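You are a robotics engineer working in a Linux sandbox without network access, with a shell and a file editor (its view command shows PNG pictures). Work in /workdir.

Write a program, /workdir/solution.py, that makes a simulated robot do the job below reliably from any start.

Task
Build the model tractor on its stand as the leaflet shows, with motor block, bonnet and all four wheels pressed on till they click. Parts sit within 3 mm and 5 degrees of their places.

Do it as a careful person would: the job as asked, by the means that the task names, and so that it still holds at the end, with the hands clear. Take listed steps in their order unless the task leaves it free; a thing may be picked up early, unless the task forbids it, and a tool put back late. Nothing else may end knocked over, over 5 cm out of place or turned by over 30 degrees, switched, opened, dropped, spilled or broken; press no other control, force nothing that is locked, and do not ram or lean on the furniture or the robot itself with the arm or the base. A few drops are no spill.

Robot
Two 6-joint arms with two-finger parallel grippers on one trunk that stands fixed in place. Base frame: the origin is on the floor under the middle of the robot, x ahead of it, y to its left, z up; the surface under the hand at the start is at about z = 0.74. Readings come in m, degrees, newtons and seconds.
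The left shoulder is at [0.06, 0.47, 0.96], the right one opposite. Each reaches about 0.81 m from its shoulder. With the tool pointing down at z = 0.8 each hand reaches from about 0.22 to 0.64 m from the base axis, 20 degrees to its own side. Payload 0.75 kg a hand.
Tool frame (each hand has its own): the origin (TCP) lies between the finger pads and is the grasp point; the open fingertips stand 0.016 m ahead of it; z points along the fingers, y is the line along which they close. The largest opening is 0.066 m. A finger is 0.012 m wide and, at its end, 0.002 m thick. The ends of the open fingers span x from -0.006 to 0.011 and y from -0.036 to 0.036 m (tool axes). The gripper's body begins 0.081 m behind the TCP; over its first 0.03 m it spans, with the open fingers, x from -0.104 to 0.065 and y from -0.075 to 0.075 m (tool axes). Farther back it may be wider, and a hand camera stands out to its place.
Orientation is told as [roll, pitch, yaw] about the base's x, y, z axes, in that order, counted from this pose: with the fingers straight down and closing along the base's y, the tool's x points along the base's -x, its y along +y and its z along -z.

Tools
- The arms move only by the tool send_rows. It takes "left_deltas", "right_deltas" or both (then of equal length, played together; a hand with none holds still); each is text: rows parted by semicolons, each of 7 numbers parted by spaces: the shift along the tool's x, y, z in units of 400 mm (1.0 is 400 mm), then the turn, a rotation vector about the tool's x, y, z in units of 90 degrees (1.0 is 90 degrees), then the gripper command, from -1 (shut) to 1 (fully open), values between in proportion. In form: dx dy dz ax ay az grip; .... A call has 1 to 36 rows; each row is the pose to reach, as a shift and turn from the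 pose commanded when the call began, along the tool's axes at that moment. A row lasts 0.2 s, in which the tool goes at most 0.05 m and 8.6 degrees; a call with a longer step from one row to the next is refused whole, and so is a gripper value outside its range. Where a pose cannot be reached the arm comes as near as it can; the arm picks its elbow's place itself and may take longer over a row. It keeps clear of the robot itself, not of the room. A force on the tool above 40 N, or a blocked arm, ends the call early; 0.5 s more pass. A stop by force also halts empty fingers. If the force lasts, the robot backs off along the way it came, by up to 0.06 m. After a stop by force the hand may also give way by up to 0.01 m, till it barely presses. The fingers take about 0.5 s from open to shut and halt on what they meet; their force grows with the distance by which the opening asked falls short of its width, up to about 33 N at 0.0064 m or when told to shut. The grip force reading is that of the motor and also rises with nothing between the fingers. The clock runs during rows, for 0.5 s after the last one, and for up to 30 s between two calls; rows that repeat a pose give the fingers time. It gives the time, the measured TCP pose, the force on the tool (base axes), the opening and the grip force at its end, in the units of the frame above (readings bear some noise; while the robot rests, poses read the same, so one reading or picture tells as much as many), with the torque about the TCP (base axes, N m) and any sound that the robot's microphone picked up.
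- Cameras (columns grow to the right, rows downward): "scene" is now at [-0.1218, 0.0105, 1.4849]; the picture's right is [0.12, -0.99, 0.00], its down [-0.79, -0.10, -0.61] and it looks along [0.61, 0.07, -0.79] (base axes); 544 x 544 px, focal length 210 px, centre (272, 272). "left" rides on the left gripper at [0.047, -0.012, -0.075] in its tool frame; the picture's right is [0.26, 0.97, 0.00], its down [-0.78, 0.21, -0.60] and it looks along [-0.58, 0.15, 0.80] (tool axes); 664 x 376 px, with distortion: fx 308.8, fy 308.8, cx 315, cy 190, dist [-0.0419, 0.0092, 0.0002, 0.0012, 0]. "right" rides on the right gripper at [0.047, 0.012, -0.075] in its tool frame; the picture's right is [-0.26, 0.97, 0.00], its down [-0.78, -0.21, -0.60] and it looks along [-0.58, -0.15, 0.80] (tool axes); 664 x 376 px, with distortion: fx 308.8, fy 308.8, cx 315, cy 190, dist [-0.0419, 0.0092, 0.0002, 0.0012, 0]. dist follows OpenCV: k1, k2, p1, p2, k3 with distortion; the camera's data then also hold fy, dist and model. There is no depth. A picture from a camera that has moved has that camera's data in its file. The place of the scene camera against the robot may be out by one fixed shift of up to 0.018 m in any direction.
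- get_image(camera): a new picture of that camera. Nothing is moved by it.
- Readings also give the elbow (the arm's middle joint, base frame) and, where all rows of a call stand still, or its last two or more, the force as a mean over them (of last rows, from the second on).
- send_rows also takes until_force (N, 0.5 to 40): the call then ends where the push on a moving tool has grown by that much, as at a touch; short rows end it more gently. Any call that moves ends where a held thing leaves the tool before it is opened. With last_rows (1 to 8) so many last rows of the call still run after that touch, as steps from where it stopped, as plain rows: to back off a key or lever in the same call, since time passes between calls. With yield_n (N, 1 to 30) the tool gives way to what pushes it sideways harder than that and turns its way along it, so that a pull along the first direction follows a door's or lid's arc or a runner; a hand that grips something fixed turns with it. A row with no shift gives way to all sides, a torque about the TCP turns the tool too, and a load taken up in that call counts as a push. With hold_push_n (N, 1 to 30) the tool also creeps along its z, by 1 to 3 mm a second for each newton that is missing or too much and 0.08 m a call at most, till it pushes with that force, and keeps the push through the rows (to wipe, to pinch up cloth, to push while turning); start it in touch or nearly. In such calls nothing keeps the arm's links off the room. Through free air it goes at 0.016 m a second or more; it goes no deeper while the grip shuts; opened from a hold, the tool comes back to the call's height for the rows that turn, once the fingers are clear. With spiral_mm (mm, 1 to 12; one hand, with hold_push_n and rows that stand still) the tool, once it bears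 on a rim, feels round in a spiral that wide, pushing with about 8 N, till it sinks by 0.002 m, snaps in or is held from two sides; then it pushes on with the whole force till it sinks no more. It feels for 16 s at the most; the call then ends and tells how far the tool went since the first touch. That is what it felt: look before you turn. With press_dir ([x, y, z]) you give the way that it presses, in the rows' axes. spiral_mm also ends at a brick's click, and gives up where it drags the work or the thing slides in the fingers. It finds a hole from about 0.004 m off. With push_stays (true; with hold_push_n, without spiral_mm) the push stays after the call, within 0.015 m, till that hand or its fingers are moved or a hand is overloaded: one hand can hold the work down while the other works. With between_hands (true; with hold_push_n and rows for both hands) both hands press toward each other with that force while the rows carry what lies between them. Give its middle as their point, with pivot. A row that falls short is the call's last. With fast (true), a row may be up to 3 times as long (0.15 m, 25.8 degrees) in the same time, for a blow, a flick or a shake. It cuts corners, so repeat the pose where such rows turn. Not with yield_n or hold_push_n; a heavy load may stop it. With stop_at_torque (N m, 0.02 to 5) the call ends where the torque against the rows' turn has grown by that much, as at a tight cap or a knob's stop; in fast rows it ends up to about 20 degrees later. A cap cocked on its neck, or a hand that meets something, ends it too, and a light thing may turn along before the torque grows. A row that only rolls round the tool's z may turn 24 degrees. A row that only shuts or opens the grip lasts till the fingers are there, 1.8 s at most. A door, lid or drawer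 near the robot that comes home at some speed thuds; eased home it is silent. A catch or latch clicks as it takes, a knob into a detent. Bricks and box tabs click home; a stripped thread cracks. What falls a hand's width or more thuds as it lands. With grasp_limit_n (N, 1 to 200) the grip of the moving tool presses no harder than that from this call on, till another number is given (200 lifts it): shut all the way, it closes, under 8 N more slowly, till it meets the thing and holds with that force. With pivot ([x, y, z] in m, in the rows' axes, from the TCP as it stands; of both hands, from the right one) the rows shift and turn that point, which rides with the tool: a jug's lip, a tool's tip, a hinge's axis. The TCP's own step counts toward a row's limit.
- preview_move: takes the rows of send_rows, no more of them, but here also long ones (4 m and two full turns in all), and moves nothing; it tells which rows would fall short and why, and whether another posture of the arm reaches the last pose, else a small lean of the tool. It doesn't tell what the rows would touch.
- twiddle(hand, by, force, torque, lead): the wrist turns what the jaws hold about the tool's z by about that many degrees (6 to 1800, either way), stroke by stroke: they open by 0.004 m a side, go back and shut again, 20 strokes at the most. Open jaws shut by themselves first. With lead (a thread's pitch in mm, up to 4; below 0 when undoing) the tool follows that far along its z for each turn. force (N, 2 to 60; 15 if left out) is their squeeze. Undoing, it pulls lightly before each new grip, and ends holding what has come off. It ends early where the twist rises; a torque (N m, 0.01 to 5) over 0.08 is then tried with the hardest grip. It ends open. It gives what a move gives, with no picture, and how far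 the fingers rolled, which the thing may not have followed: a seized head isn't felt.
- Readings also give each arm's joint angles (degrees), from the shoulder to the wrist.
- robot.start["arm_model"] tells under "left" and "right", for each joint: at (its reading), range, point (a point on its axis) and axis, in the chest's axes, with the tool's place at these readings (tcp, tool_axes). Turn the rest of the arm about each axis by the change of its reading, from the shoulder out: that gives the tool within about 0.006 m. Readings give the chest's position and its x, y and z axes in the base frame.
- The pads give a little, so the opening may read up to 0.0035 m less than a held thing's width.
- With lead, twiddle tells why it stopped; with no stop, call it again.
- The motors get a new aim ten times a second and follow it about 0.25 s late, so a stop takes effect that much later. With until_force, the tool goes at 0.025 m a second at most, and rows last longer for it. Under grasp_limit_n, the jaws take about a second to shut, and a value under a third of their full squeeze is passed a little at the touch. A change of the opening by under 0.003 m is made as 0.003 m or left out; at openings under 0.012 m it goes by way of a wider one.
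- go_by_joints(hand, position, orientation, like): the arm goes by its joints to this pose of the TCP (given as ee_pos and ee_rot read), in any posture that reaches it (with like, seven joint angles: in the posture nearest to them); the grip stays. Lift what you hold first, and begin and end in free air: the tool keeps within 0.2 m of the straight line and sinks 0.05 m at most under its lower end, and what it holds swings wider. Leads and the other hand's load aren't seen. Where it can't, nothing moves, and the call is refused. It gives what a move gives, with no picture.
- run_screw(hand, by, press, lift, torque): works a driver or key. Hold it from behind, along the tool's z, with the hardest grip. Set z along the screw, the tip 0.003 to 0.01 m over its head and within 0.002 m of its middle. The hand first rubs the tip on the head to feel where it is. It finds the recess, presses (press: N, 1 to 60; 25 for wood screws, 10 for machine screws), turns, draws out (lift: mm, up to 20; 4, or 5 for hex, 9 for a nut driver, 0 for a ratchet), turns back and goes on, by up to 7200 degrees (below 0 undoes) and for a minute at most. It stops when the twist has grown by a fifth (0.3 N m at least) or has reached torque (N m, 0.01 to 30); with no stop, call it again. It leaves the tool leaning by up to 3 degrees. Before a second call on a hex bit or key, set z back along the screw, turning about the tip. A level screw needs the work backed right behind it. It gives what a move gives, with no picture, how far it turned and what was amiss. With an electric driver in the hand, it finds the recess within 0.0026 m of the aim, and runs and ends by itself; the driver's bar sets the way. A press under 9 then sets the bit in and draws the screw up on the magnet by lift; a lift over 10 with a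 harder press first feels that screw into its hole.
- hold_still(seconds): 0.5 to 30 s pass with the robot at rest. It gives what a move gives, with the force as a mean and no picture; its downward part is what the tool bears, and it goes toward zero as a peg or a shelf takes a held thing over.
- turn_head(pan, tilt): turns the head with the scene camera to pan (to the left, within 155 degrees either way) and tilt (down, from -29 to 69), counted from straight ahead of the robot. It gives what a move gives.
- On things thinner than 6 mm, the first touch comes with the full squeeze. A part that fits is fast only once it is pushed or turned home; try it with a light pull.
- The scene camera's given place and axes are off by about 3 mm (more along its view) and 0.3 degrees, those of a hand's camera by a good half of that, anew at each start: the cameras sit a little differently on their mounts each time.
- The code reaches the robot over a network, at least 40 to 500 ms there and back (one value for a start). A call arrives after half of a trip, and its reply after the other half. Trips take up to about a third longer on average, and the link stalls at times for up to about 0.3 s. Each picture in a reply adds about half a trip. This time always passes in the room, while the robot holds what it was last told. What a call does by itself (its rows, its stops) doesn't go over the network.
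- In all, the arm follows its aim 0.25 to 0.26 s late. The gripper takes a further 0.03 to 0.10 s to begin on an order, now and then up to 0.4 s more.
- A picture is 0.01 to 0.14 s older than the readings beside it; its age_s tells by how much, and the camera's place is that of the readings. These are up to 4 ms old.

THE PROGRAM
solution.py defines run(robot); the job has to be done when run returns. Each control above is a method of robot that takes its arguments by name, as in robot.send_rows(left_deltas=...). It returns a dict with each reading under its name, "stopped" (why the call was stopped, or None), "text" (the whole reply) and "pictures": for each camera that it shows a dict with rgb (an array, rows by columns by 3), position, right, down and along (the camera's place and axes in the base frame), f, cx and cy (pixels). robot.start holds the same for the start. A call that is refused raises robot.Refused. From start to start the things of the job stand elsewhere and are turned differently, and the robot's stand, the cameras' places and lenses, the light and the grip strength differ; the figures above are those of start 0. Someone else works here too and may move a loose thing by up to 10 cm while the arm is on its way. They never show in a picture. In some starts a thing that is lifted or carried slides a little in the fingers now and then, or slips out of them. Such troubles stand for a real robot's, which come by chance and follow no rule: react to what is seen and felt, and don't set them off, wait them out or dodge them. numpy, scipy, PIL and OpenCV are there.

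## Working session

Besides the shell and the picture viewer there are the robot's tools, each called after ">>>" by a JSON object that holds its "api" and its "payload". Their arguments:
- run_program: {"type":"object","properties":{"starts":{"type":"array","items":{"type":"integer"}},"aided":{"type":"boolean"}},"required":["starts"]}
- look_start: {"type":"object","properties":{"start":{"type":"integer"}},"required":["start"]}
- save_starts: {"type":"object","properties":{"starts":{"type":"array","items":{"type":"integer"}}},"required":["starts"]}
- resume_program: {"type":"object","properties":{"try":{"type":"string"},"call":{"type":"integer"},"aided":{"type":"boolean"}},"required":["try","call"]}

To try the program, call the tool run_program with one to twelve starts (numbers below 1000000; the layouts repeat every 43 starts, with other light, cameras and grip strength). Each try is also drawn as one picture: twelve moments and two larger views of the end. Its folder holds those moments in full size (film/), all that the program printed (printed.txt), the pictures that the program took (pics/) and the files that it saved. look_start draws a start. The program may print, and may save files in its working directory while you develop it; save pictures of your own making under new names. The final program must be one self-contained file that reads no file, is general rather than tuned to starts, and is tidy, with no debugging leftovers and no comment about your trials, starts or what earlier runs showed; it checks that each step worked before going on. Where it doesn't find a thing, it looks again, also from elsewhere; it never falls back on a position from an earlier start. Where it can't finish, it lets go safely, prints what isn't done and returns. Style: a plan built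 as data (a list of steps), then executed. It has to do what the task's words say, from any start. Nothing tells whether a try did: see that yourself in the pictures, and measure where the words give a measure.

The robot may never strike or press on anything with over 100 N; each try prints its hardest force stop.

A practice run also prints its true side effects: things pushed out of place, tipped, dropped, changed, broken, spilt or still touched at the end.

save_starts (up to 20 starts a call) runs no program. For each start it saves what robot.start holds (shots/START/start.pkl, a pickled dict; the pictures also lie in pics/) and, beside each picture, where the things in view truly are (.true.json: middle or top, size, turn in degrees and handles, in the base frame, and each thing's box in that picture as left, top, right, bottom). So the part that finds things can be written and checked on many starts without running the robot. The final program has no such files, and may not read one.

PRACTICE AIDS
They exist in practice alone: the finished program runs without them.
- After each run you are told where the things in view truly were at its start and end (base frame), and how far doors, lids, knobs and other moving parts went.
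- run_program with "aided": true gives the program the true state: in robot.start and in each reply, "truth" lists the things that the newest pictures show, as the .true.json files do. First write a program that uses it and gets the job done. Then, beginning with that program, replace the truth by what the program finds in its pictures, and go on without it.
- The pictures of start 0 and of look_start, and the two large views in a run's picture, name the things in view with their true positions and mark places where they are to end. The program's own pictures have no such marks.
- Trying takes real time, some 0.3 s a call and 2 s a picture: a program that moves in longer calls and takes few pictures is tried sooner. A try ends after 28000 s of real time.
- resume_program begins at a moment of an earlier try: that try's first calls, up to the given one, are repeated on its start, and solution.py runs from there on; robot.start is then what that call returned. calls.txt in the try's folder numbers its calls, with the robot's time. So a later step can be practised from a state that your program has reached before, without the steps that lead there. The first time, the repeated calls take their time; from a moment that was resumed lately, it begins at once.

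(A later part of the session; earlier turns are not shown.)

```bash
cd /workdir; cat src/f_kit.py src/g_space.py src/h_ways.py
```

```text
# ---------------------------------------------------------------- the parts and how they can be held


FINGERTIP = np.array([3.0, 0, 16.4])
PAD = FINGERTIP - list(itertools.product((-3, 0, 3), [0], range(3, 13)))


@dataclass(eq=False)
class Grasp:
    """The tool's pose in the part's axes, the width that the fingers meet, and how much is to be said against it."""
    tool: np.ndarray
    width: float
    cost: float


@dataclass(eq=False)
class Kind:
    """grips: (middle, closing axis, width, cost). turns: how many turns about its z leave the part looking the same."""
    name: str
    model: Model
    grips: list
    turns: int = 1
    travel: float = 8.0
    clicks: bool = False

    @cached_property
    def likenesses(self):
        return np.array([turn(Z, 360 * count / self.turns) for count in range(self.turns)])

    @cached_property
    def grasps(self):
        grasps, shell = [], self.model.shell
        for (middle, axis, width, cost), side, degrees, (depth, shallow) in itertools.product(
                self.grips, SIDES, range(0, 360, 15), ((5.0, 0), (0.0, 5), (-5.0, 15))):
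            along = apply(turn(axis, degrees), X if axis is Z else Z)
            tool = pose(np.array([np.cross(side * axis, along), side * axis, along]).T, middle) @ shift(*Z * depth - FINGERTIP)
            if max(self.model.distance(apply(tool, PAD + Y * pad * width / 2)).min() for pad in SIDES) > 2.3:
                continue
            body, closed, opened = apply(inverse(tool), shell), hand_model(width), hand_model(min(WIDEST, width + 8))
            if all(closed.distance(body + X * aside).min() > -1.2 for aside in (2, -2)) and all(
                    opened.distance(body + Z * back).min() > 1.5 for back in (10, 22)):
                grasps.append(Grasp(tool, width, cost + shallow))
        return grasps

    @cached_property
    def centre_of_mass(self):
        axes = [np.linspace(low, high, 25) for low, high in zip(self.model.extremes.min(0), self.model.extremes.max(0))]
        grid = np.array(np.meshgrid(*axes)).reshape(3, -1).T
        return grid[self.model.distance(grid) < 0].mean(0)

    @cached_property
    def rests(self):
        """The turns in which the part can lie on a table, each with the angle by which it may be tipped."""
        ways = unit(np.array([[np.cos(t), np.sin(t)] for t in np.radians(np.arange(0, 360, 5))]))
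        rests = []
        for down in np.vstack([np.eye(3), -np.eye(3), self.model.hull.equations[:, :3]]):
            lying = swing(down, -Z)
            points = apply(lying, self.model.extremes - self.centre_of_mass)
            rise = points[:, 2] - points[:, 2].min()
            margin = (points[rise < 0.4, :2] @ ways.T).max(0).min()
            rests.append((lying, np.degrees(np.arctan2(margin, -points[:, 2].min()))))
        distinct = []
        for lying, tipping in sorted(rests, key=lambda rest: -rest[1] - 3 * (abs(rest[0][2, :3]).max() > 0.9999)):
            if tipping > 4.5 and all(angle(lying[2, :3], (known @ like)[2, :3]) > 25
                                   for known, _ in distinct for like in self.likenesses):
                distinct.append((lying, tipping))
        return distinct

    @cached_property
    def flips(self):
        """The turns about its middle after which the part fills much the same space and may be mistaken for itself."""
        body = self.model.shell[::5]
        turns = [shift(*self.centre_of_mass) @ pose(turned) @ shift(*-self.centre_of_mass)
                 for turned in Rotation.create_group('O').as_matrix()]
        return self.unlike([flip for flip in turns if np.mean(self.model.distance(apply(flip, body)) > 3) < 0.25], 10)

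    def unlike(self, poses, degrees):
        """Leaves out each pose that is turned like an earlier one."""
        kept, limit = [], 1 + 2 * np.cos(np.radians(degrees))
        for where in poses:
            likes = (where @ self.likenesses)[:, :3, :3]
            if all((likes * other[:3, :3]).sum((1, 2)).max() < limit for other in kept):
                kept.append(where)
        return kept

    def standing(self, turned, x, y, floor):
        """The pose with that turn in which the part's middle is over x, y and it touches the floor."""
        middle = apply(turned, self.model.middle)
        return shift(x - middle[0], y - middle[1], floor - apply(turned, self.model.extremes)[:, 2].min()) @ turned


ROUND = 24

CHASSIS = Kind('chassis', Model(chassis()), [((-19, 0, 72), Y, 30, 0), ((14, 0, 60), Y, 26, 0)])
MOTOR = Kind('motor block', Model(motor()), [((2, 0, 15), Y, 27, 0), ((0, 0, 14), X, 58, 15), ((0, 0, 15), Z, 30, 0)], clicks=True)
GRILLE = Kind('grille', Model(grille()), [((0, 0, 24), X, 16, 0), ((0, 0, 15), X, 16, 3), ((-4, 0, 12), Y, 30, 10), ((0, 0, 15), Z, 30, 0)])
DASH = Kind('dash', Model(dash()), [((0, 0, 19), Y, 30, 0), ((0, 0, 18), X, 20, 3)])
BONNET = Kind('bonnet', Model(bonnet()), [((-5, 0, 7), Y, 33, 0), ((0, 0, 7), Z, 14, 0)], clicks=True)
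REAR_WHEEL = Kind('rear wheel', Model(rear_wheel()), [((29, 0, 10.5), Z, 21, 0)], ROUND, 17.2, True)
FRONT_WHEEL = Kind('front wheel', Model(front_wheel()), [((0, 0, 6.5), Y, 48, 0), ((14, 0, 6.5), Z, 13, 10)], ROUND, 11.3, True)
BALLAST = Kind('ballast', Model(ballast()), [((0, 0, 11), Y, 34, 0), ((0, 0, 11), X, 18, 0), ((0, 0, 9), Z, 18, 0)], 2)
SEAT = Kind('seat', Model(seat()), [((-2, 0, 16), Y, 30, 0), ((0, 0, 14), X, 27, 20)])
MUDGUARD = Kind('mudguard', Model(mudguard()), [((0, -2, 10), X, 28, 0), ((0, 16, 26), X, 56, 15), ((0, 16, 32), Y, 18, 15)])
ROLL_BAR = Kind('roll bar', Model(roll_bar()), [((0, 0, 58), Y, 49, 0), ((0, 0, 6), Y, 38, 0), ((0, 0, 6), X, 10, 0)], 2)
STEERING_WHEEL = Kind('steering wheel', Model(steering_wheel()), [((0, 0, 15), Y, 33, 0)], ROUND)
AIR_CLEANER = Kind('air cleaner', Model(air_cleaner()), [((0, 0, 17), Y, 16, 0)], ROUND)
EXHAUST = Kind('exhaust', Model(exhaust()), [((0, 0, 20), Y, 12, 0)], ROUND)
EASIEST_FIRST = [REAR_WHEEL, FRONT_WHEEL, BONNET, MUDGUARD, DASH, BALLAST, AIR_CLEANER, SEAT, MOTOR, ROLL_BAR, STEERING_WHEEL,
                 GRILLE, EXHAUST]


class Thing(Frame):
    """The chassis or one part."""

    def __init__(self, belief, kind):
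        super().__init__(belief, None, np.eye(4), spread(1, 1))
        self.kind, self.model, self.found, self.fitted = kind, kind.model, False, False
        self.held_gap = 0.0

    @property
    def middle(self):
        return apply(self.pose, self.model.middle)

    @property
    def level(self):
        """The base's axes at the thing's middle."""
        return shift(*self.middle)


# ---------------------------------------------------------------- free space

DOWN = pose(np.diag([-1.0, 1, -1]))
CELL = 3.0
CELLS = np.dstack(np.meshgrid(np.arange(160, 760, CELL), np.arange(-540, 540, CELL), indexing='ij'))


def cell_of(points):
    index = np.clip(np.rint((points[..., :2] - CELLS[0, 0]) / CELL), 0, np.array(CELLS.shape[:2]) - 1).astype(int)
    return index[..., 0], index[..., 1]


def pointing(azimuth, lean=0.0, roll=0.0):
    """The tool's turn: down, leaning toward the azimuth, then rolled about its own z."""
    return turn(Z, azimuth) @ turn(Y, -lean) @ DOWN @ turn(Z, roll)


def bearing(arm, point):
    return np.degrees(np.arctan2(*(point - arm.shoulder)[1::-1]))


class Space:
    """What a hand and its load must keep clear of: a cloud of points, a height for each cell and a far limit."""

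    def __init__(self, clouds, floor, far):
        self.points, self.floor, self.far = np.vstack([np.zeros((0, 3))] + clouds), floor, far

    def room(self, model, where):
        """How far the model is from touching anything, up to 15 mm."""
        corners = apply(where, model.corners)
        low, high = corners.min(0) - 15, corners.max(0) + 15
        near = self.points[((self.points > low) & (self.points < high)).all(1)]
        beyond = np.maximum(self.far - corners[:, 0] + 0.3 * (corners[:, 2] - TABLE), corners[:, 2] - 1080)
        return min(model.distance(apply(inverse(where), near)).min(initial=15), beyond.min(),
                   (corners[:, 2] - self.floor[cell_of(corners)]).min())

    def route(self, arm, goal, bodies):
        """Joint angles that lead to the goal, over the things if need be. bodies: (model, pose in the tool)."""
        def room(tool):
            return min(self.room(model, tool @ offset) for model, offset in bodies)

        def raised(tool, height):
            for inward in (0, 20, 45, 80):
                above = moved(tool, Z * max(0, height - tool[2, 3]) + unit((arm.shoulder - tool[:3, 3]) * [1, 1, 0]) * inward)
                if arm.reaches(above):
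                    return above
            return tool

        start = arm.pose
        ends = room(start), room(goal)
        low = min(start[2, 3], goal[2, 3])
        best = -np.inf, None
        for height in (low, max(start[2, 3], goal[2, 3], low + 40), 910, 960, 1010, 1060):
            corners = [arm.joints] + [arm.angles(tool) for tool in (raised(start, height), raised(goal, height), goal)]
            spare = np.inf
            for a, b in zip(corners, corners[1:]):
                for joints in np.linspace(a, b, 2 + int(abs(b - a).max() / 0.06))[1:]:
                    tool = arm.tool(joints)
                    wanted = min(12, *(end - 1 + 0.1 * apart(tool, at)[0] for end, at in zip(ends, (start, goal))))
                    spare = min(spare, room(tool) - wanted)
                    if spare < best[0]:
                        break
            best = max(best, (spare, corners[1:]), key=lambda option: option[0])
            if spare >= 0:
                break
        return best[1] if best[0] > -4 else None


# ---------------------------------------------------------------- choosing how to take a part to its place

REGRASP = 45.0


def strain(arm, tools, upright=0.006):
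    """What is to be said against each of these tool poses; infinite where the arm cannot work there."""
    lean = np.degrees(np.arccos(np.clip(-tools[..., 2, 2], -1, 1)))
    spare = np.min([arm.spare(near) for near in (tools, tools @ shift(z=-30), shift(z=30) @ tools)], axis=0)
    return np.where((spare > 0) & (lean < 76), upright * lean ** 2 + 0.5 * np.clip(20 - spare, 0, None), np.inf)


@dataclass
class Hold:
    """An arm's tool pose on a part that stands at some pose."""
    cost: float
    arm: Arm = None
    where: np.ndarray = None
    tool: np.ndarray = None
    width: float = 0.0


NO_HOLD = Hold(np.inf)


class Planner:
    """Finds the cheapest chain of grasps, with stops on the table between them if need be."""

    def __init__(self, arms, kind, goals, stops, space):
        """goals: the poses at which the part may end. stops: gives (pose, cost) for places to set it down."""
        self.arms, self.kind, self.goals, self.space, self.find_stops = arms, kind, goals, space, stops
        self.rooms = {}
        self.tools = np.array([grasp.tool for grasp in kind.grasps])
        self.costs = np.array([grasp.cost for grasp in kind.grasps])
        self.finish = np.array([[self.to_goal(arm, grasp).cost for grasp in kind.grasps] for arm in arms])

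    def hold(self, arm, where, grasp, fitting=False):
        """The best way to have this grasp on the part at this pose."""
        wheres = where @ self.kind.likenesses
        costs = strain(arm, wheres @ grasp.tool, 0.03 if fitting else 0.006)
        hand = hand_model(min(WIDEST, grasp.width + (4 if fitting else 8)))
        for index in np.argsort(costs)[:min(6, (costs < 130).sum())]:
            tool, room = wheres[index] @ grasp.tool, 15.0
            for near in (tool, tool @ shift(z=-22), moved(tool, where[:3, 2] * 14 if fitting else Z * 14)):
                room = room if room < 0.5 else min(room, self.room(hand, near))
            if room >= 0.5:
                return Hold(costs[index] + 4 * max(0, 4 - room), arm, wheres[index], tool, grasp.width)
        return NO_HOLD

    def room(self, hand, tool):
        key = hand, tool.tobytes()
        if key not in self.rooms:
            self.rooms[key] = self.space.room(hand, tool)
        return self.rooms[key]

    def to_goal(self, arm, grasp):
        return min((self.hold(arm, goal, grasp, True) for goal in self.goals), key=lambda hold: hold.cost)

    def rough(self, where):
        """For each arm and grasp, the cost at this pose with only the table in the way."""
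        tools = (where @ self.kind.likenesses)[:, None] @ self.tools
        floor = apply(where, self.kind.model.extremes)[:, 2].min()
        usable = tools[..., 2, 2] < -0.3
        for index, grasp in enumerate(self.kind.grasps):
            lowest = (tools[:, index, 2, :3] @ hand_model(min(WIDEST, grasp.width + 8)).extremes.T).min(1)
            usable[:, index] &= lowest + tools[:, index, 2, 3] > floor + 1.5
        costs = np.full((len(self.arms), *usable.shape), np.inf, np.float32)
        costs[:, usable] = [strain(arm, tools[usable]) for arm in self.arms]
        return costs.min(1)

    @cached_property
    def stops(self):
        """The poses for a stop, what each grasp costs at each, and what it costs to go on from each."""
        wheres, extra = zip(*self.find_stops())
        costs = np.array([self.rough(where) for where in wheres])
        onward = self.finish
        for _ in range(3):
            values = (costs + self.costs + onward).min((1, 2)) + extra + REGRASP
            onward = np.minimum(self.finish, (costs + values[:, None, None]).min(0))
        return wheres, values, onward

    def cheapest_pick(self, where, onward):
        bounds = self.rough(where) + self.costs + onward
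        best = NO_HOLD
        for flat in np.argsort(bounds, axis=None):
            side, index = np.unravel_index(flat, bounds.shape)
            if bounds[side, index] >= best.cost:
                break
            hold = self.hold(self.arms[side], where, self.kind.grasps[index])
            if hold.cost + self.costs[index] + onward[side, index] < best.cost:
                best = replace(hold, cost=hold.cost + self.costs[index] + onward[side, index])
        return best

    def pick(self, where):
        direct = self.cheapest_pick(where, self.finish)
        return direct if direct.cost < 1.4 * REGRASP else self.cheapest_pick(where, self.stops[2])

    def stop(self, arm, grasp):
        """Where best to set down a part that is held by this grasp."""
        wheres, values, onward = self.stops
        bounds = values + strain(arm, np.array(wheres)[:, None] @ self.kind.likenesses @ grasp.tool).min(1)
        best = NO_HOLD
        for index in np.argsort(bounds)[:200]:
            if bounds[index] >= best.cost - 10:
                break
            hold = self.hold(arm, wheres[index], grasp)
            if hold.cost < np.inf:
                cost = hold.cost + max(values[index], self.cheapest_pick(hold.where, onward).cost + REGRASP)
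                best = replace(hold, cost=cost) if cost < best.cost else best
        return best
```

```bash
cd /workdir; cat src/h_search.py src/i_skills.py
```

```text
# ---------------------------------------------------------------- finding the parts


def from_above(picture, height):
    """The pixel of each cell of the table at this height, and which cells the picture shows."""
    points = apply(inverse(picture.pose), np.dstack([CELLS, np.full(CELLS.shape[:2], height)]))
    pixels = picture.project(points)
    distance = np.linalg.norm(points, axis=2)
    shown = picture.shows(pixels, distance + 150) & (points[..., 2] > 0.6 * distance) & (distance < 450)
    shown &= picture.pose[2, 3] - height > 0.5 * distance
    return np.where(shown[..., None], pixels, 0).astype(np.float32), shown


def blurred(image, sigma):
    return cv2.GaussianBlur(image.astype(np.float32), (0, 0), sigma)


def corner_strength(picture):
    """High where sharp edges of several directions lie close together, as on a part and not on a shadow or a rim."""
    field = edge_field(np.log(picture.rgb + 40), 0.2) * cv2.erode(np.isinf(picture.blocked).astype(np.float32), np.ones((7, 7)))[..., None]
    strength = np.linalg.norm(field, axis=2)
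    return blurred(strength ** 2, 9) - np.linalg.norm(blurred(field * strength[..., None], 9), axis=2)


class Ground:
    """The table from above: where it is bare, where the boards lie, and where a part may be set down."""

    def __init__(self):
        self.seen, self.bare, self.wood, self.plain = np.zeros((4, *CELLS.shape[:2]), np.float32)

    def add(self, picture):
        pixels, shown = from_above(picture, (TABLE + BOARD) / 2)
        tones = picture.tones(picture.sample(pixels))
        bare, wood = (likeness(cv2.blur(tones, (2, 2)), COLOUR_NAMES.index(name)) > 0.12 for name in ('table', 'wood'))
        even = abs(tones[..., 0] - cv2.medianBlur(tones[..., 0], 5)) < 0.1
        for tally, cells in ((self.seen, True), (self.bare, bare), (self.wood, wood), (self.plain, (bare | wood) & even)):
            tally += shown & cells

    def most(self, tally, share=0.5):
        return (tally > share * self.seen).astype(np.uint8)

    @property
    def front(self):
        """The x of the table's near edge."""
        share = (self.bare + self.wood).sum(1) / (self.seen.sum(1) + 30)
        return CELLS[np.argmax(np.convolve(share > 0.5, np.ones(5))[4:] == 5), 0, 0] + CELL

    @property
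    def boards(self):
        """The cells that the boards cover, with their rims."""
        wood = cv2.morphologyEx(self.most(self.wood), cv2.MORPH_OPEN, np.ones((7, 7)))
        outlines = cv2.findContours(wood, cv2.RETR_EXTERNAL, cv2.CHAIN_APPROX_SIMPLE)[0]
        boards = np.zeros_like(wood)
        for outline in sorted(outlines, key=cv2.contourArea)[-2:]:
            cv2.fillConvexPoly(boards, np.rint(cv2.boxPoints(cv2.minAreaRect(outline))).astype(np.int32), 1)
        return cv2.dilate(boards, None) > 0

    def heights(self):
        """How low a hand may go over each cell. It stays high over the far corners, which are no part of the job."""
        boards = self.boards
        across = CELLS[0, boards.any(0), 1]
        outside = (CELLS[..., 1] > across.max(initial=300) + 20) | (CELLS[..., 1] < across.min(initial=-300) - 60)
        return np.where(outside & (CELLS[..., 0] > self.front + 255), TABLE + 100, np.where(boards, BOARD, TABLE))

    def level_room(self):
        """For each cell, how far the plain ground of one height reaches round it."""
        plain = self.most(self.plain, 0.6) & (CELLS[..., 0] > self.front) & (self.heights() < TABLE + 50)
        boards = self.boards
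        levels = (~boards, cv2.erode(boards.astype(np.uint8), np.ones((7, 7))))
        return sum(cv2.distanceTransform(plain & level, cv2.DIST_L2, 5) for level in levels) * CELL


def candidates(pictures, kind, front, count):
    """Places on the table where a small thing with the colours of this kind shows in all views, the likeliest first."""
    colour, corners, seen = np.zeros((3, *CELLS.shape[:2]), np.float32)
    for picture in pictures:
        pixels, shown = from_above(picture, BOARD + 8)
        shown &= CELLS[..., 0] > front
        colour[shown] += colour_evidence(picture.tones(picture.sample(pixels)[shown]))[:, kind.model.main_colour].clip(0)
        corners += np.sqrt(cv2.remap(corner_strength(picture), pixels, None, cv2.INTER_LINEAR).clip(0)) * shown
        seen += shown
    colour, corners = (blurred(tally / (seen + 0.3), 2.5) for tally in (colour, corners))
    colour, corners = ((tally - blurred(tally, 12)).clip(0) for tally in (colour, corners))
    strength = corners * (colour + 0.05) * np.interp(CELLS[..., 0], front + np.array([370, 440]), (1, 0))
    peaks = np.argwhere((strength == cv2.dilate(strength, np.ones((15, 15)))) & (strength > 1e-4))
    return [np.r_[CELLS[tuple(peak)], BOARD + 8] for peak in sorted(peaks, key=lambda peak: -strength[tuple(peak)])[:count]]


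def best_views(pictures, point, reach, count):
    """The pictures that show most of a ball round the point, from nearest."""
    ball = point + reach * unit(np.array(list(itertools.product((-1, 0, 1), (-1, 0, 1), (0, 1))), float))

    def worth(picture):
        seen = apply(inverse(picture.pose), ball)
        distance = np.linalg.norm(point - picture.pose[:3, 3])
        return (picture.shows(picture.project(seen), distance + 150) & (seen[:, 2] > 0)).mean() ** 3 * 250 / distance

    return [picture for picture in sorted(pictures, key=worth)[::-1][:count] if worth(picture) > 0.08]


@dataclass
class Sighting:
    """A pose that may explain some pictures, and the share of its edges that they show."""
    score: float
    pose: np.ndarray
    support: float = 0.0


def ranked(sightings):
    return sorted(sightings, key=lambda sighting: -sighting.score)


class Search:
    """Seeks how a part of one kind lies near a point, in the two pictures that show that place best."""

    def __init__(self, pictures, kind, point):
        self.kind, self.model, self.point = kind, kind.model, point
        self.pictures = best_views(pictures, point, self.model.reach, 2)
        self.windows = [Window(picture, apply(inverse(picture.pose), point), 1.3 * self.model.reach + 25,
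                               max(1.4, self.model.reach / 15)) for picture in self.pictures]

    def slid(self, where):
        """Slides a pose to its best place in each picture, and puts it where those lines of sight meet."""
        middle = apply(where, self.model.middle)
        lowest = apply(where, self.model.extremes)[:, 2].min()
        weight, pull, scores = np.outer(Z, Z) * 0.08, Z * 0.08 * (middle[2] - lowest + BOARD - 4), []
        for picture, window in zip(self.pictures, self.windows):
            score, in_camera = window.match(self.model, inverse(picture.pose) @ where)
            sight = picture.pose[:3, :3] @ unit(apply(in_camera, self.model.middle))
            across = np.eye(3) - np.outer(sight, sight)
            weight, pull, scores = weight + across, pull + across @ picture.pose[:3, 3], scores + [score]
        return Sighting(np.mean(scores), moved(where, np.linalg.solve(weight, pull) - middle))

    def climbed(self, sighting):
        sighting = self.slid(sighting.pose)
        for degrees, axis in itertools.product((18, 11, 6), np.eye(3)):
            middle = shift(*apply(sighting.pose, self.model.middle))
            turned = [middle @ turn(axis, side * degrees) @ inverse(middle) @ sighting.pose for side in SIDES]
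            sighting = ranked([sighting, *map(self.slid, turned)])[0]
        return sighting

    def polished(self, where):
        """Fits a pose to the edges, and tells how well it then explains the pictures."""
        model, (main, *rest) = self.model, self.pictures
        loose, slack = (adjoint(shift(*model.middle)) @ spread(*by) @ adjoint(shift(*model.middle)).T for by in ((5, 12), (1, 1)))
        where = main.pose @ fit_edges(main, model, inverse(main.pose) @ where, loose, (8, 6, 5, 4, 3), more_pictures=rest).in_camera
        fits = [fit_edges(picture, model, inverse(picture.pose) @ where, slack, (3, 2)) for picture in self.pictures]
        scores = [Window(picture, apply(fit.in_camera, model.middle), model.reach + 5, max(0.8, model.reach / 30))
                  .match(model, fit.in_camera, slide=False)[0] for picture, fit in zip(self.pictures, fits)]
        support = sum(fit.support * fit.edges for fit in fits) / max(1, sum(fit.edges for fit in fits))
        upright = 1.1 if where[2, 2] > 0.85 else 1.0
        return Sighting(np.mean(scores) * (0.3 + support) * upright, where, support)

    def guesses(self, count):
        """The best few of the poses in which the part can rest, turned all ways."""
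        turns = [turn(Z, yaw) @ lying for lying, _ in self.kind.rests for yaw in range(0, 360, 20)] if self.pictures else []
        tries = ranked(self.slid(self.kind.standing(turned, *self.point[:2], BOARD)) for turned in self.kind.unlike(turns, 10))
        distinct = self.kind.unlike([guess.pose for guess in tries], 35)[:count]
        return [guess for guess in tries if any(guess.pose is where for where in distinct)]

    def refined(self, guesses):
        climbs = ranked(map(self.climbed, guesses))
        return ranked(self.polished(guess.pose) for guess in climbs[:3] + guesses)[0]

    def right_way_round(self, sighting):
        """Compares all the ways in which the part could fill much the same space. The best comes first."""
        for _ in range(3):
            ways = ranked([sighting] + [self.polished(sighting.pose @ flip) for flip in self.kind.flips])
            if ways[0].score < 1.05 * sighting.score:
                break
            sighting = ways[0]
        return ways


# ---------------------------------------------------------------- looking and moving


class Trouble(Exception):
    """A step cannot be done as things stand."""


class Bench:
    """The robot at the table: what it knows of the things, and how it looks at them and moves among them."""

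    def __init__(self, robot, kinds):
        self.rig = Rig(robot)
        self.belief, self.arms = self.rig.belief, self.rig.arms
        self.chassis = Thing(self.belief, CHASSIS)
        self.parts = [Thing(self.belief, kind) for kind in kinds]
        self.ground, self.floor, self.far = Ground(), np.full(CELLS.shape[:2], TABLE + 100), 640.0

    @property
    def things(self):
        """All that is known to stand somewhere; fitted parts count as part of the chassis."""
        return [thing for thing in (self.chassis, *self.parts) if thing.found and not thing.fitted]

    def load(self, arm):
        return next((thing for thing in self.things if thing.parent is arm), None)

    def space(self, without, hand=None, far=0.0):
        clouds = [apply(thing.pose, thing.model.shell) for thing in self.things if thing is not without]
        if hand:
            clouds.append(apply(hand.pose, hand_model(WIDEST).shell[::3]))
        return Space(clouds, self.floor, max(far, self.far))

    def move(self, arm, path, pace, **options):
        """Moves through tool poses. True if the motion was stopped."""
        stopped = self.rig.follow(arm, [arm.angles(tool) for tool in path], pace, **options)
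        self.check_load(arm)
        return stopped

    def check_load(self, arm):
        load = self.load(arm)
        if load and arm.gap < load.held_gap - 7:
            load.hand_to(None)
            load.found = False
            raise Trouble(f'the {load.kind.name} slipped out of the fingers')

    def travel(self, arm, goal):
        self.rig.resync(arm)
        load = self.load(arm)
        bodies = [(hand_model(round(max(arm.gap, arm.opening))), np.eye(4))] + ([(load.model, load.local)] if load else [])
        far = max(arm.pose[0, 3], goal[0, 3]) + 40
        path = self.space(load, self.rig.other(arm), far).route(arm, goal, bodies)
        if path is None:
            raise Trouble('there is no free way for the hand')
        arm.trim = np.zeros(6)
        if self.move(arm, [arm.tool(joints) for joints in path], 30.0 if load else 42.0):
            raise Trouble('the hand met something on its way')

    def park(self, arm):
        home = shift(300, arm.side * 360, 1020) @ pointing(-arm.side * 20)
        if apart(arm.pose, home)[0] > 40:
            self.travel(arm, home)

    def viewpoint(self, arm, point, distance, azimuth=0.0, lean=0.0, roll=0.0):
        """A free tool pose, as near as may be to the one asked for, that shows the point between the fingertips."""
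        eye = arm.camera.local[:3, 3]
        sight = unit(np.array([0, 0, 15.0]) - eye)
        space = self.space(self.load(arm), self.rig.other(arm), point[0] + 20)
        options = itertools.product((0, 12, 24, 36, 48), (1, 0.5, 0), (0, 30, 70, 120))
        for more_lean, share, farther in sorted(options, key=lambda o: o[0] + (1 - o[1]) * 25 + o[2] * 0.4):
            turned = pointing(bearing(arm, point) + azimuth * share, lean + more_lean, roll * share)
            tool = shift(*point) @ turned @ shift(*-(eye + sight * (distance + farther)))
            if arm.reaches(tool) and space.room(hand_model(WIDEST), tool) > 12:
                return tool
        raise Trouble('no place to look from')

    def look(self, arm, point, distance, **direction):
        viewpoint = self.viewpoint(arm, np.array(point, float), distance, **direction)
        if arm.opening < WIDEST:
            self.rig.grip(arm, WIDEST)
        self.travel(arm, viewpoint)
        return self.rig.picture(arm)

    def measure(self, arm, picture, thing, jumps=(), spans=(8, 5, 3, 2, 2), least=0.25, others=(), start=None):
        """Fits the thing to the picture and, if enough of its edges are found, takes that in.
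        jumps: other poses that it may have gone to unnoticed; one is believed if it fits clearly better."""
        expected, covariance, _ = self.belief.relation(arm.camera, thing)
        view = inverse(arm.camera.pose)
        others = [(other.model, view @ other.pose) for other in others]
        fit = fit_edges(picture, thing.model, expected, covariance, spans, start, others)
        if len(jumps):
            loose = thing.own(spread(4, 8), thing.level)
            rivals = [fit_edges(picture, thing.model, view @ jump, covariance + loose, spans, None, others) for jump in jumps]
            rival = max(rivals, key=lambda rival: rival.support * min(rival.edges, 0.8 * fit.edges + 10))
            if rival.support > max(1.12 * fit.support + 0.02, least):
                thing.loosen(spread(4, 8), thing.level)
                fit = fit_edges(picture, thing.model, expected, covariance + loose, (3, 2), rival.in_camera, others)
        if fit.support < least:
            return False
        self.belief.absorb(arm.camera, thing, fit)
        picture.pose = arm.camera.pose
        return True

    def check_fingers(self, arm, picture):
        """Learns from the fingers' outline how the camera sits on the hand."""
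        picture.blocked[:] = np.inf
        expected, covariance, _ = self.belief.relation(arm.camera, arm)
        fit = fit_edges(picture, finger_model(round(arm.gap, 1)), expected, covariance, (14, 10, 6, 3, 2))
        fit.information = fit.information * 0.3
        self.belief.absorb(arm.camera, arm, fit)
        self.rig.develop(arm, picture)

    def seek_chassis(self, arm, picture):
        """Finds the chassis on its blue plate in a picture, however it is turned."""
        grid = picture.grid(4)
        blue = likeness(picture.tones(cv2.blur(picture.rgb, (5, 5))[grid[..., 1], grid[..., 0]]), COLOUR_NAMES.index('blue'))
        points = picture.ground(grid[(blue > 0.3) & picture.shows(grid)].tolist() + [[0, 0]])
        points = points[(points[:, 0] > 220) & (points[:, 0] < 680) & (abs(points[:, 1]) < 200)]
        if len(points) < 60:
            return False
        centre = self.chassis.pose[:3, 3] if self.chassis.found else np.median(points, axis=0)
        view = inverse(picture.pose)
        window = Window(picture, apply(view, centre + Z * 44), 190, 4.0)
        guesses = sorted((window.match(self.chassis.model, view @ shift(*centre) @ turn(Z, yaw)) for yaw in range(0, 360, 8)),
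                         key=lambda guess: -guess[0])
        loose = spread(12, 5)
        fits = [fit_edges(picture, self.chassis.model, guess, loose, (14, 12, 10, 8, 6, 4, 3, 2)) for _, guess in guesses[:5]]
        best = max(fits, key=lambda fit: fit.support)
        if not self.chassis.found:
            where = picture.pose @ best.in_camera
            where = shift(*where[:2, 3], TABLE) @ turn(Z, heading(where))
            self.chassis.restart(None, where, spread((40, 40, 0.4), (0.05, 0.05, 10)), where)
        seen = best.edges > 200 and self.measure(arm, picture, self.chassis, (), (4, 3, 2, 2), 0.3, start=best.in_camera)
        self.chassis.found |= seen
        return seen

    def calibrate(self, arm):
        """Finds the chassis and, by seeing it from several sides, the arm's own errors."""
        self.park(self.rig.other(arm))
        for point in ((450, 0), (380, 0), (520, 0), (450, 60), (450, -60)):
            picture = self.look(arm, self.chassis.middle if self.chassis.found else (*point, 770), 290, azimuth=arm.side * 20)
            self.check_fingers(arm, picture)
            if self.seek_chassis(arm, picture):
                break
        else:
            raise Trouble('the chassis is not to be seen')
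        for azimuth, lean, roll in ((0, 0, 0), (0, 10, 50), (0, 10, -50), (arm.side * 40, 25, 0), (0, 20, -arm.side * 100)):
            picture = self.look(arm, self.chassis.middle, 200, azimuth=azimuth, lean=lean, roll=roll)
            if not self.measure(arm, picture, self.chassis, spans=(14, 10, 8, 5, 3, 2, 2), least=0.35):
                self.seek_chassis(arm, picture)

    def survey(self):
        """Looks over both sides of the table, maps it, and finds the parts that are still to be fitted."""
        pictures = []
        for arm in self.arms[::-1]:
            self.park(self.rig.other(arm))
            for x, y in ((370, 90), (470, 170), (610, 160), (600, 340), (460, 370), (310, 400), (300, 230)):
                pictures.append(self.look(arm, (x, arm.side * y, BOARD), 270).without(self.things))
                self.ground.add(pictures[-1])
        self.floor, self.far = self.ground.heights(), self.ground.front + 385
        for part in sorted(self.parts, key=lambda part: EASIEST_FIRST.index(part.kind)):
            if not part.found and self.spot(part, pictures):
                for picture in pictures:
                    picture.block(part.model, part.pose)

    def spot(self, part, pictures, near=None):
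        """Seeks a part anywhere in these pictures."""
        sightings = []
        for point in candidates(pictures, part.kind, self.ground.front, 9):
            search = Search(pictures, part.kind, point)
            if search.pictures and (near is None or np.linalg.norm((point - near)[:2]) < 160):
                sightings = ranked(sightings + [search.refined(search.guesses(2))])
                if sightings[0].support > 0.36:
                    break
        part.found = bool(sightings) and sightings[0].support > 0.2
        if part.found:
            part.restart(None, sightings[0].pose, spread(4, 6), sightings[0].pose)
        return part.found

    def nearer_arm(self, point):
        return min(self.arms, key=lambda arm: np.linalg.norm(arm.shoulder - point))

    def inspect(self, part):
        """Makes sure from two close pictures how a part lies. False if it is not where it was last seen."""
        arm, point = self.nearer_arm(part.middle), part.middle
        self.park(self.rig.other(arm))
        others = [thing for thing in self.things if thing is not part]
        distance = 135 + part.model.reach
        pictures = [self.look(arm, point, distance, azimuth=azimuth, lean=lean).without(others)
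                    for azimuth, lean in ((arm.side * 40, 18), (-arm.side * 25, 3))]
        search = Search(pictures, part.kind, point)
        if len(search.pictures) < 2:
            return False
        best = search.right_way_round(search.refined([Sighting(0, part.pose), *search.guesses(5)]))[0]
        if best.support < 0.22:
            return False
        part.restart(arm.camera, inverse(arm.camera.pose) @ best.pose, spread(1.2, 1.5), best.pose @ shift(*part.model.middle))
        part.hand_to(None)
        self.measure(arm, pictures[-1], part, spans=(3, 2, 2), least=0.2)
        self.settle(part)
        return True

    def settle(self, thing):
        """Takes in that a thing's lowest point touches the table or a board."""
        foot = min(thing.model.extremes, key=lambda point: apply(thing.pose, point)[2])
        at, up = apply(thing.pose, foot), thing.pose[2, :3]
        levels = {min(BOARD, self.floor[cell_of(at + step * 9)]) for step in (X, -X, Y, -Y)}
        miss = min((level - at[2] for level in levels), key=abs)
        if abs(miss) < 6:
            self.belief.constrain(None, thing, [np.r_[up, np.cross(foot, up)]], [miss], [0.8])

    def locate(self, part):
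        """Finds a part where it was, else round about, else anywhere on the table."""
        if part.found and self.inspect(part):
            return
        point, part.found = np.r_[part.middle[:2], BOARD], False
        if np.linalg.norm(point[:2]) > 100:
            arm = self.nearer_arm(point)
            self.park(self.rig.other(arm))
            pictures = [self.look(arm, point + step, 280).without(self.things) for step in 65 * np.array([X, Y, -X, -Y])]
            if self.spot(part, pictures, point) and self.inspect(part):
                return
        part.found = False
        self.survey()
        if not (part.found and self.inspect(part)):
            part.found = False
            raise Trouble(f'the {part.kind.name} is not to be seen')
```

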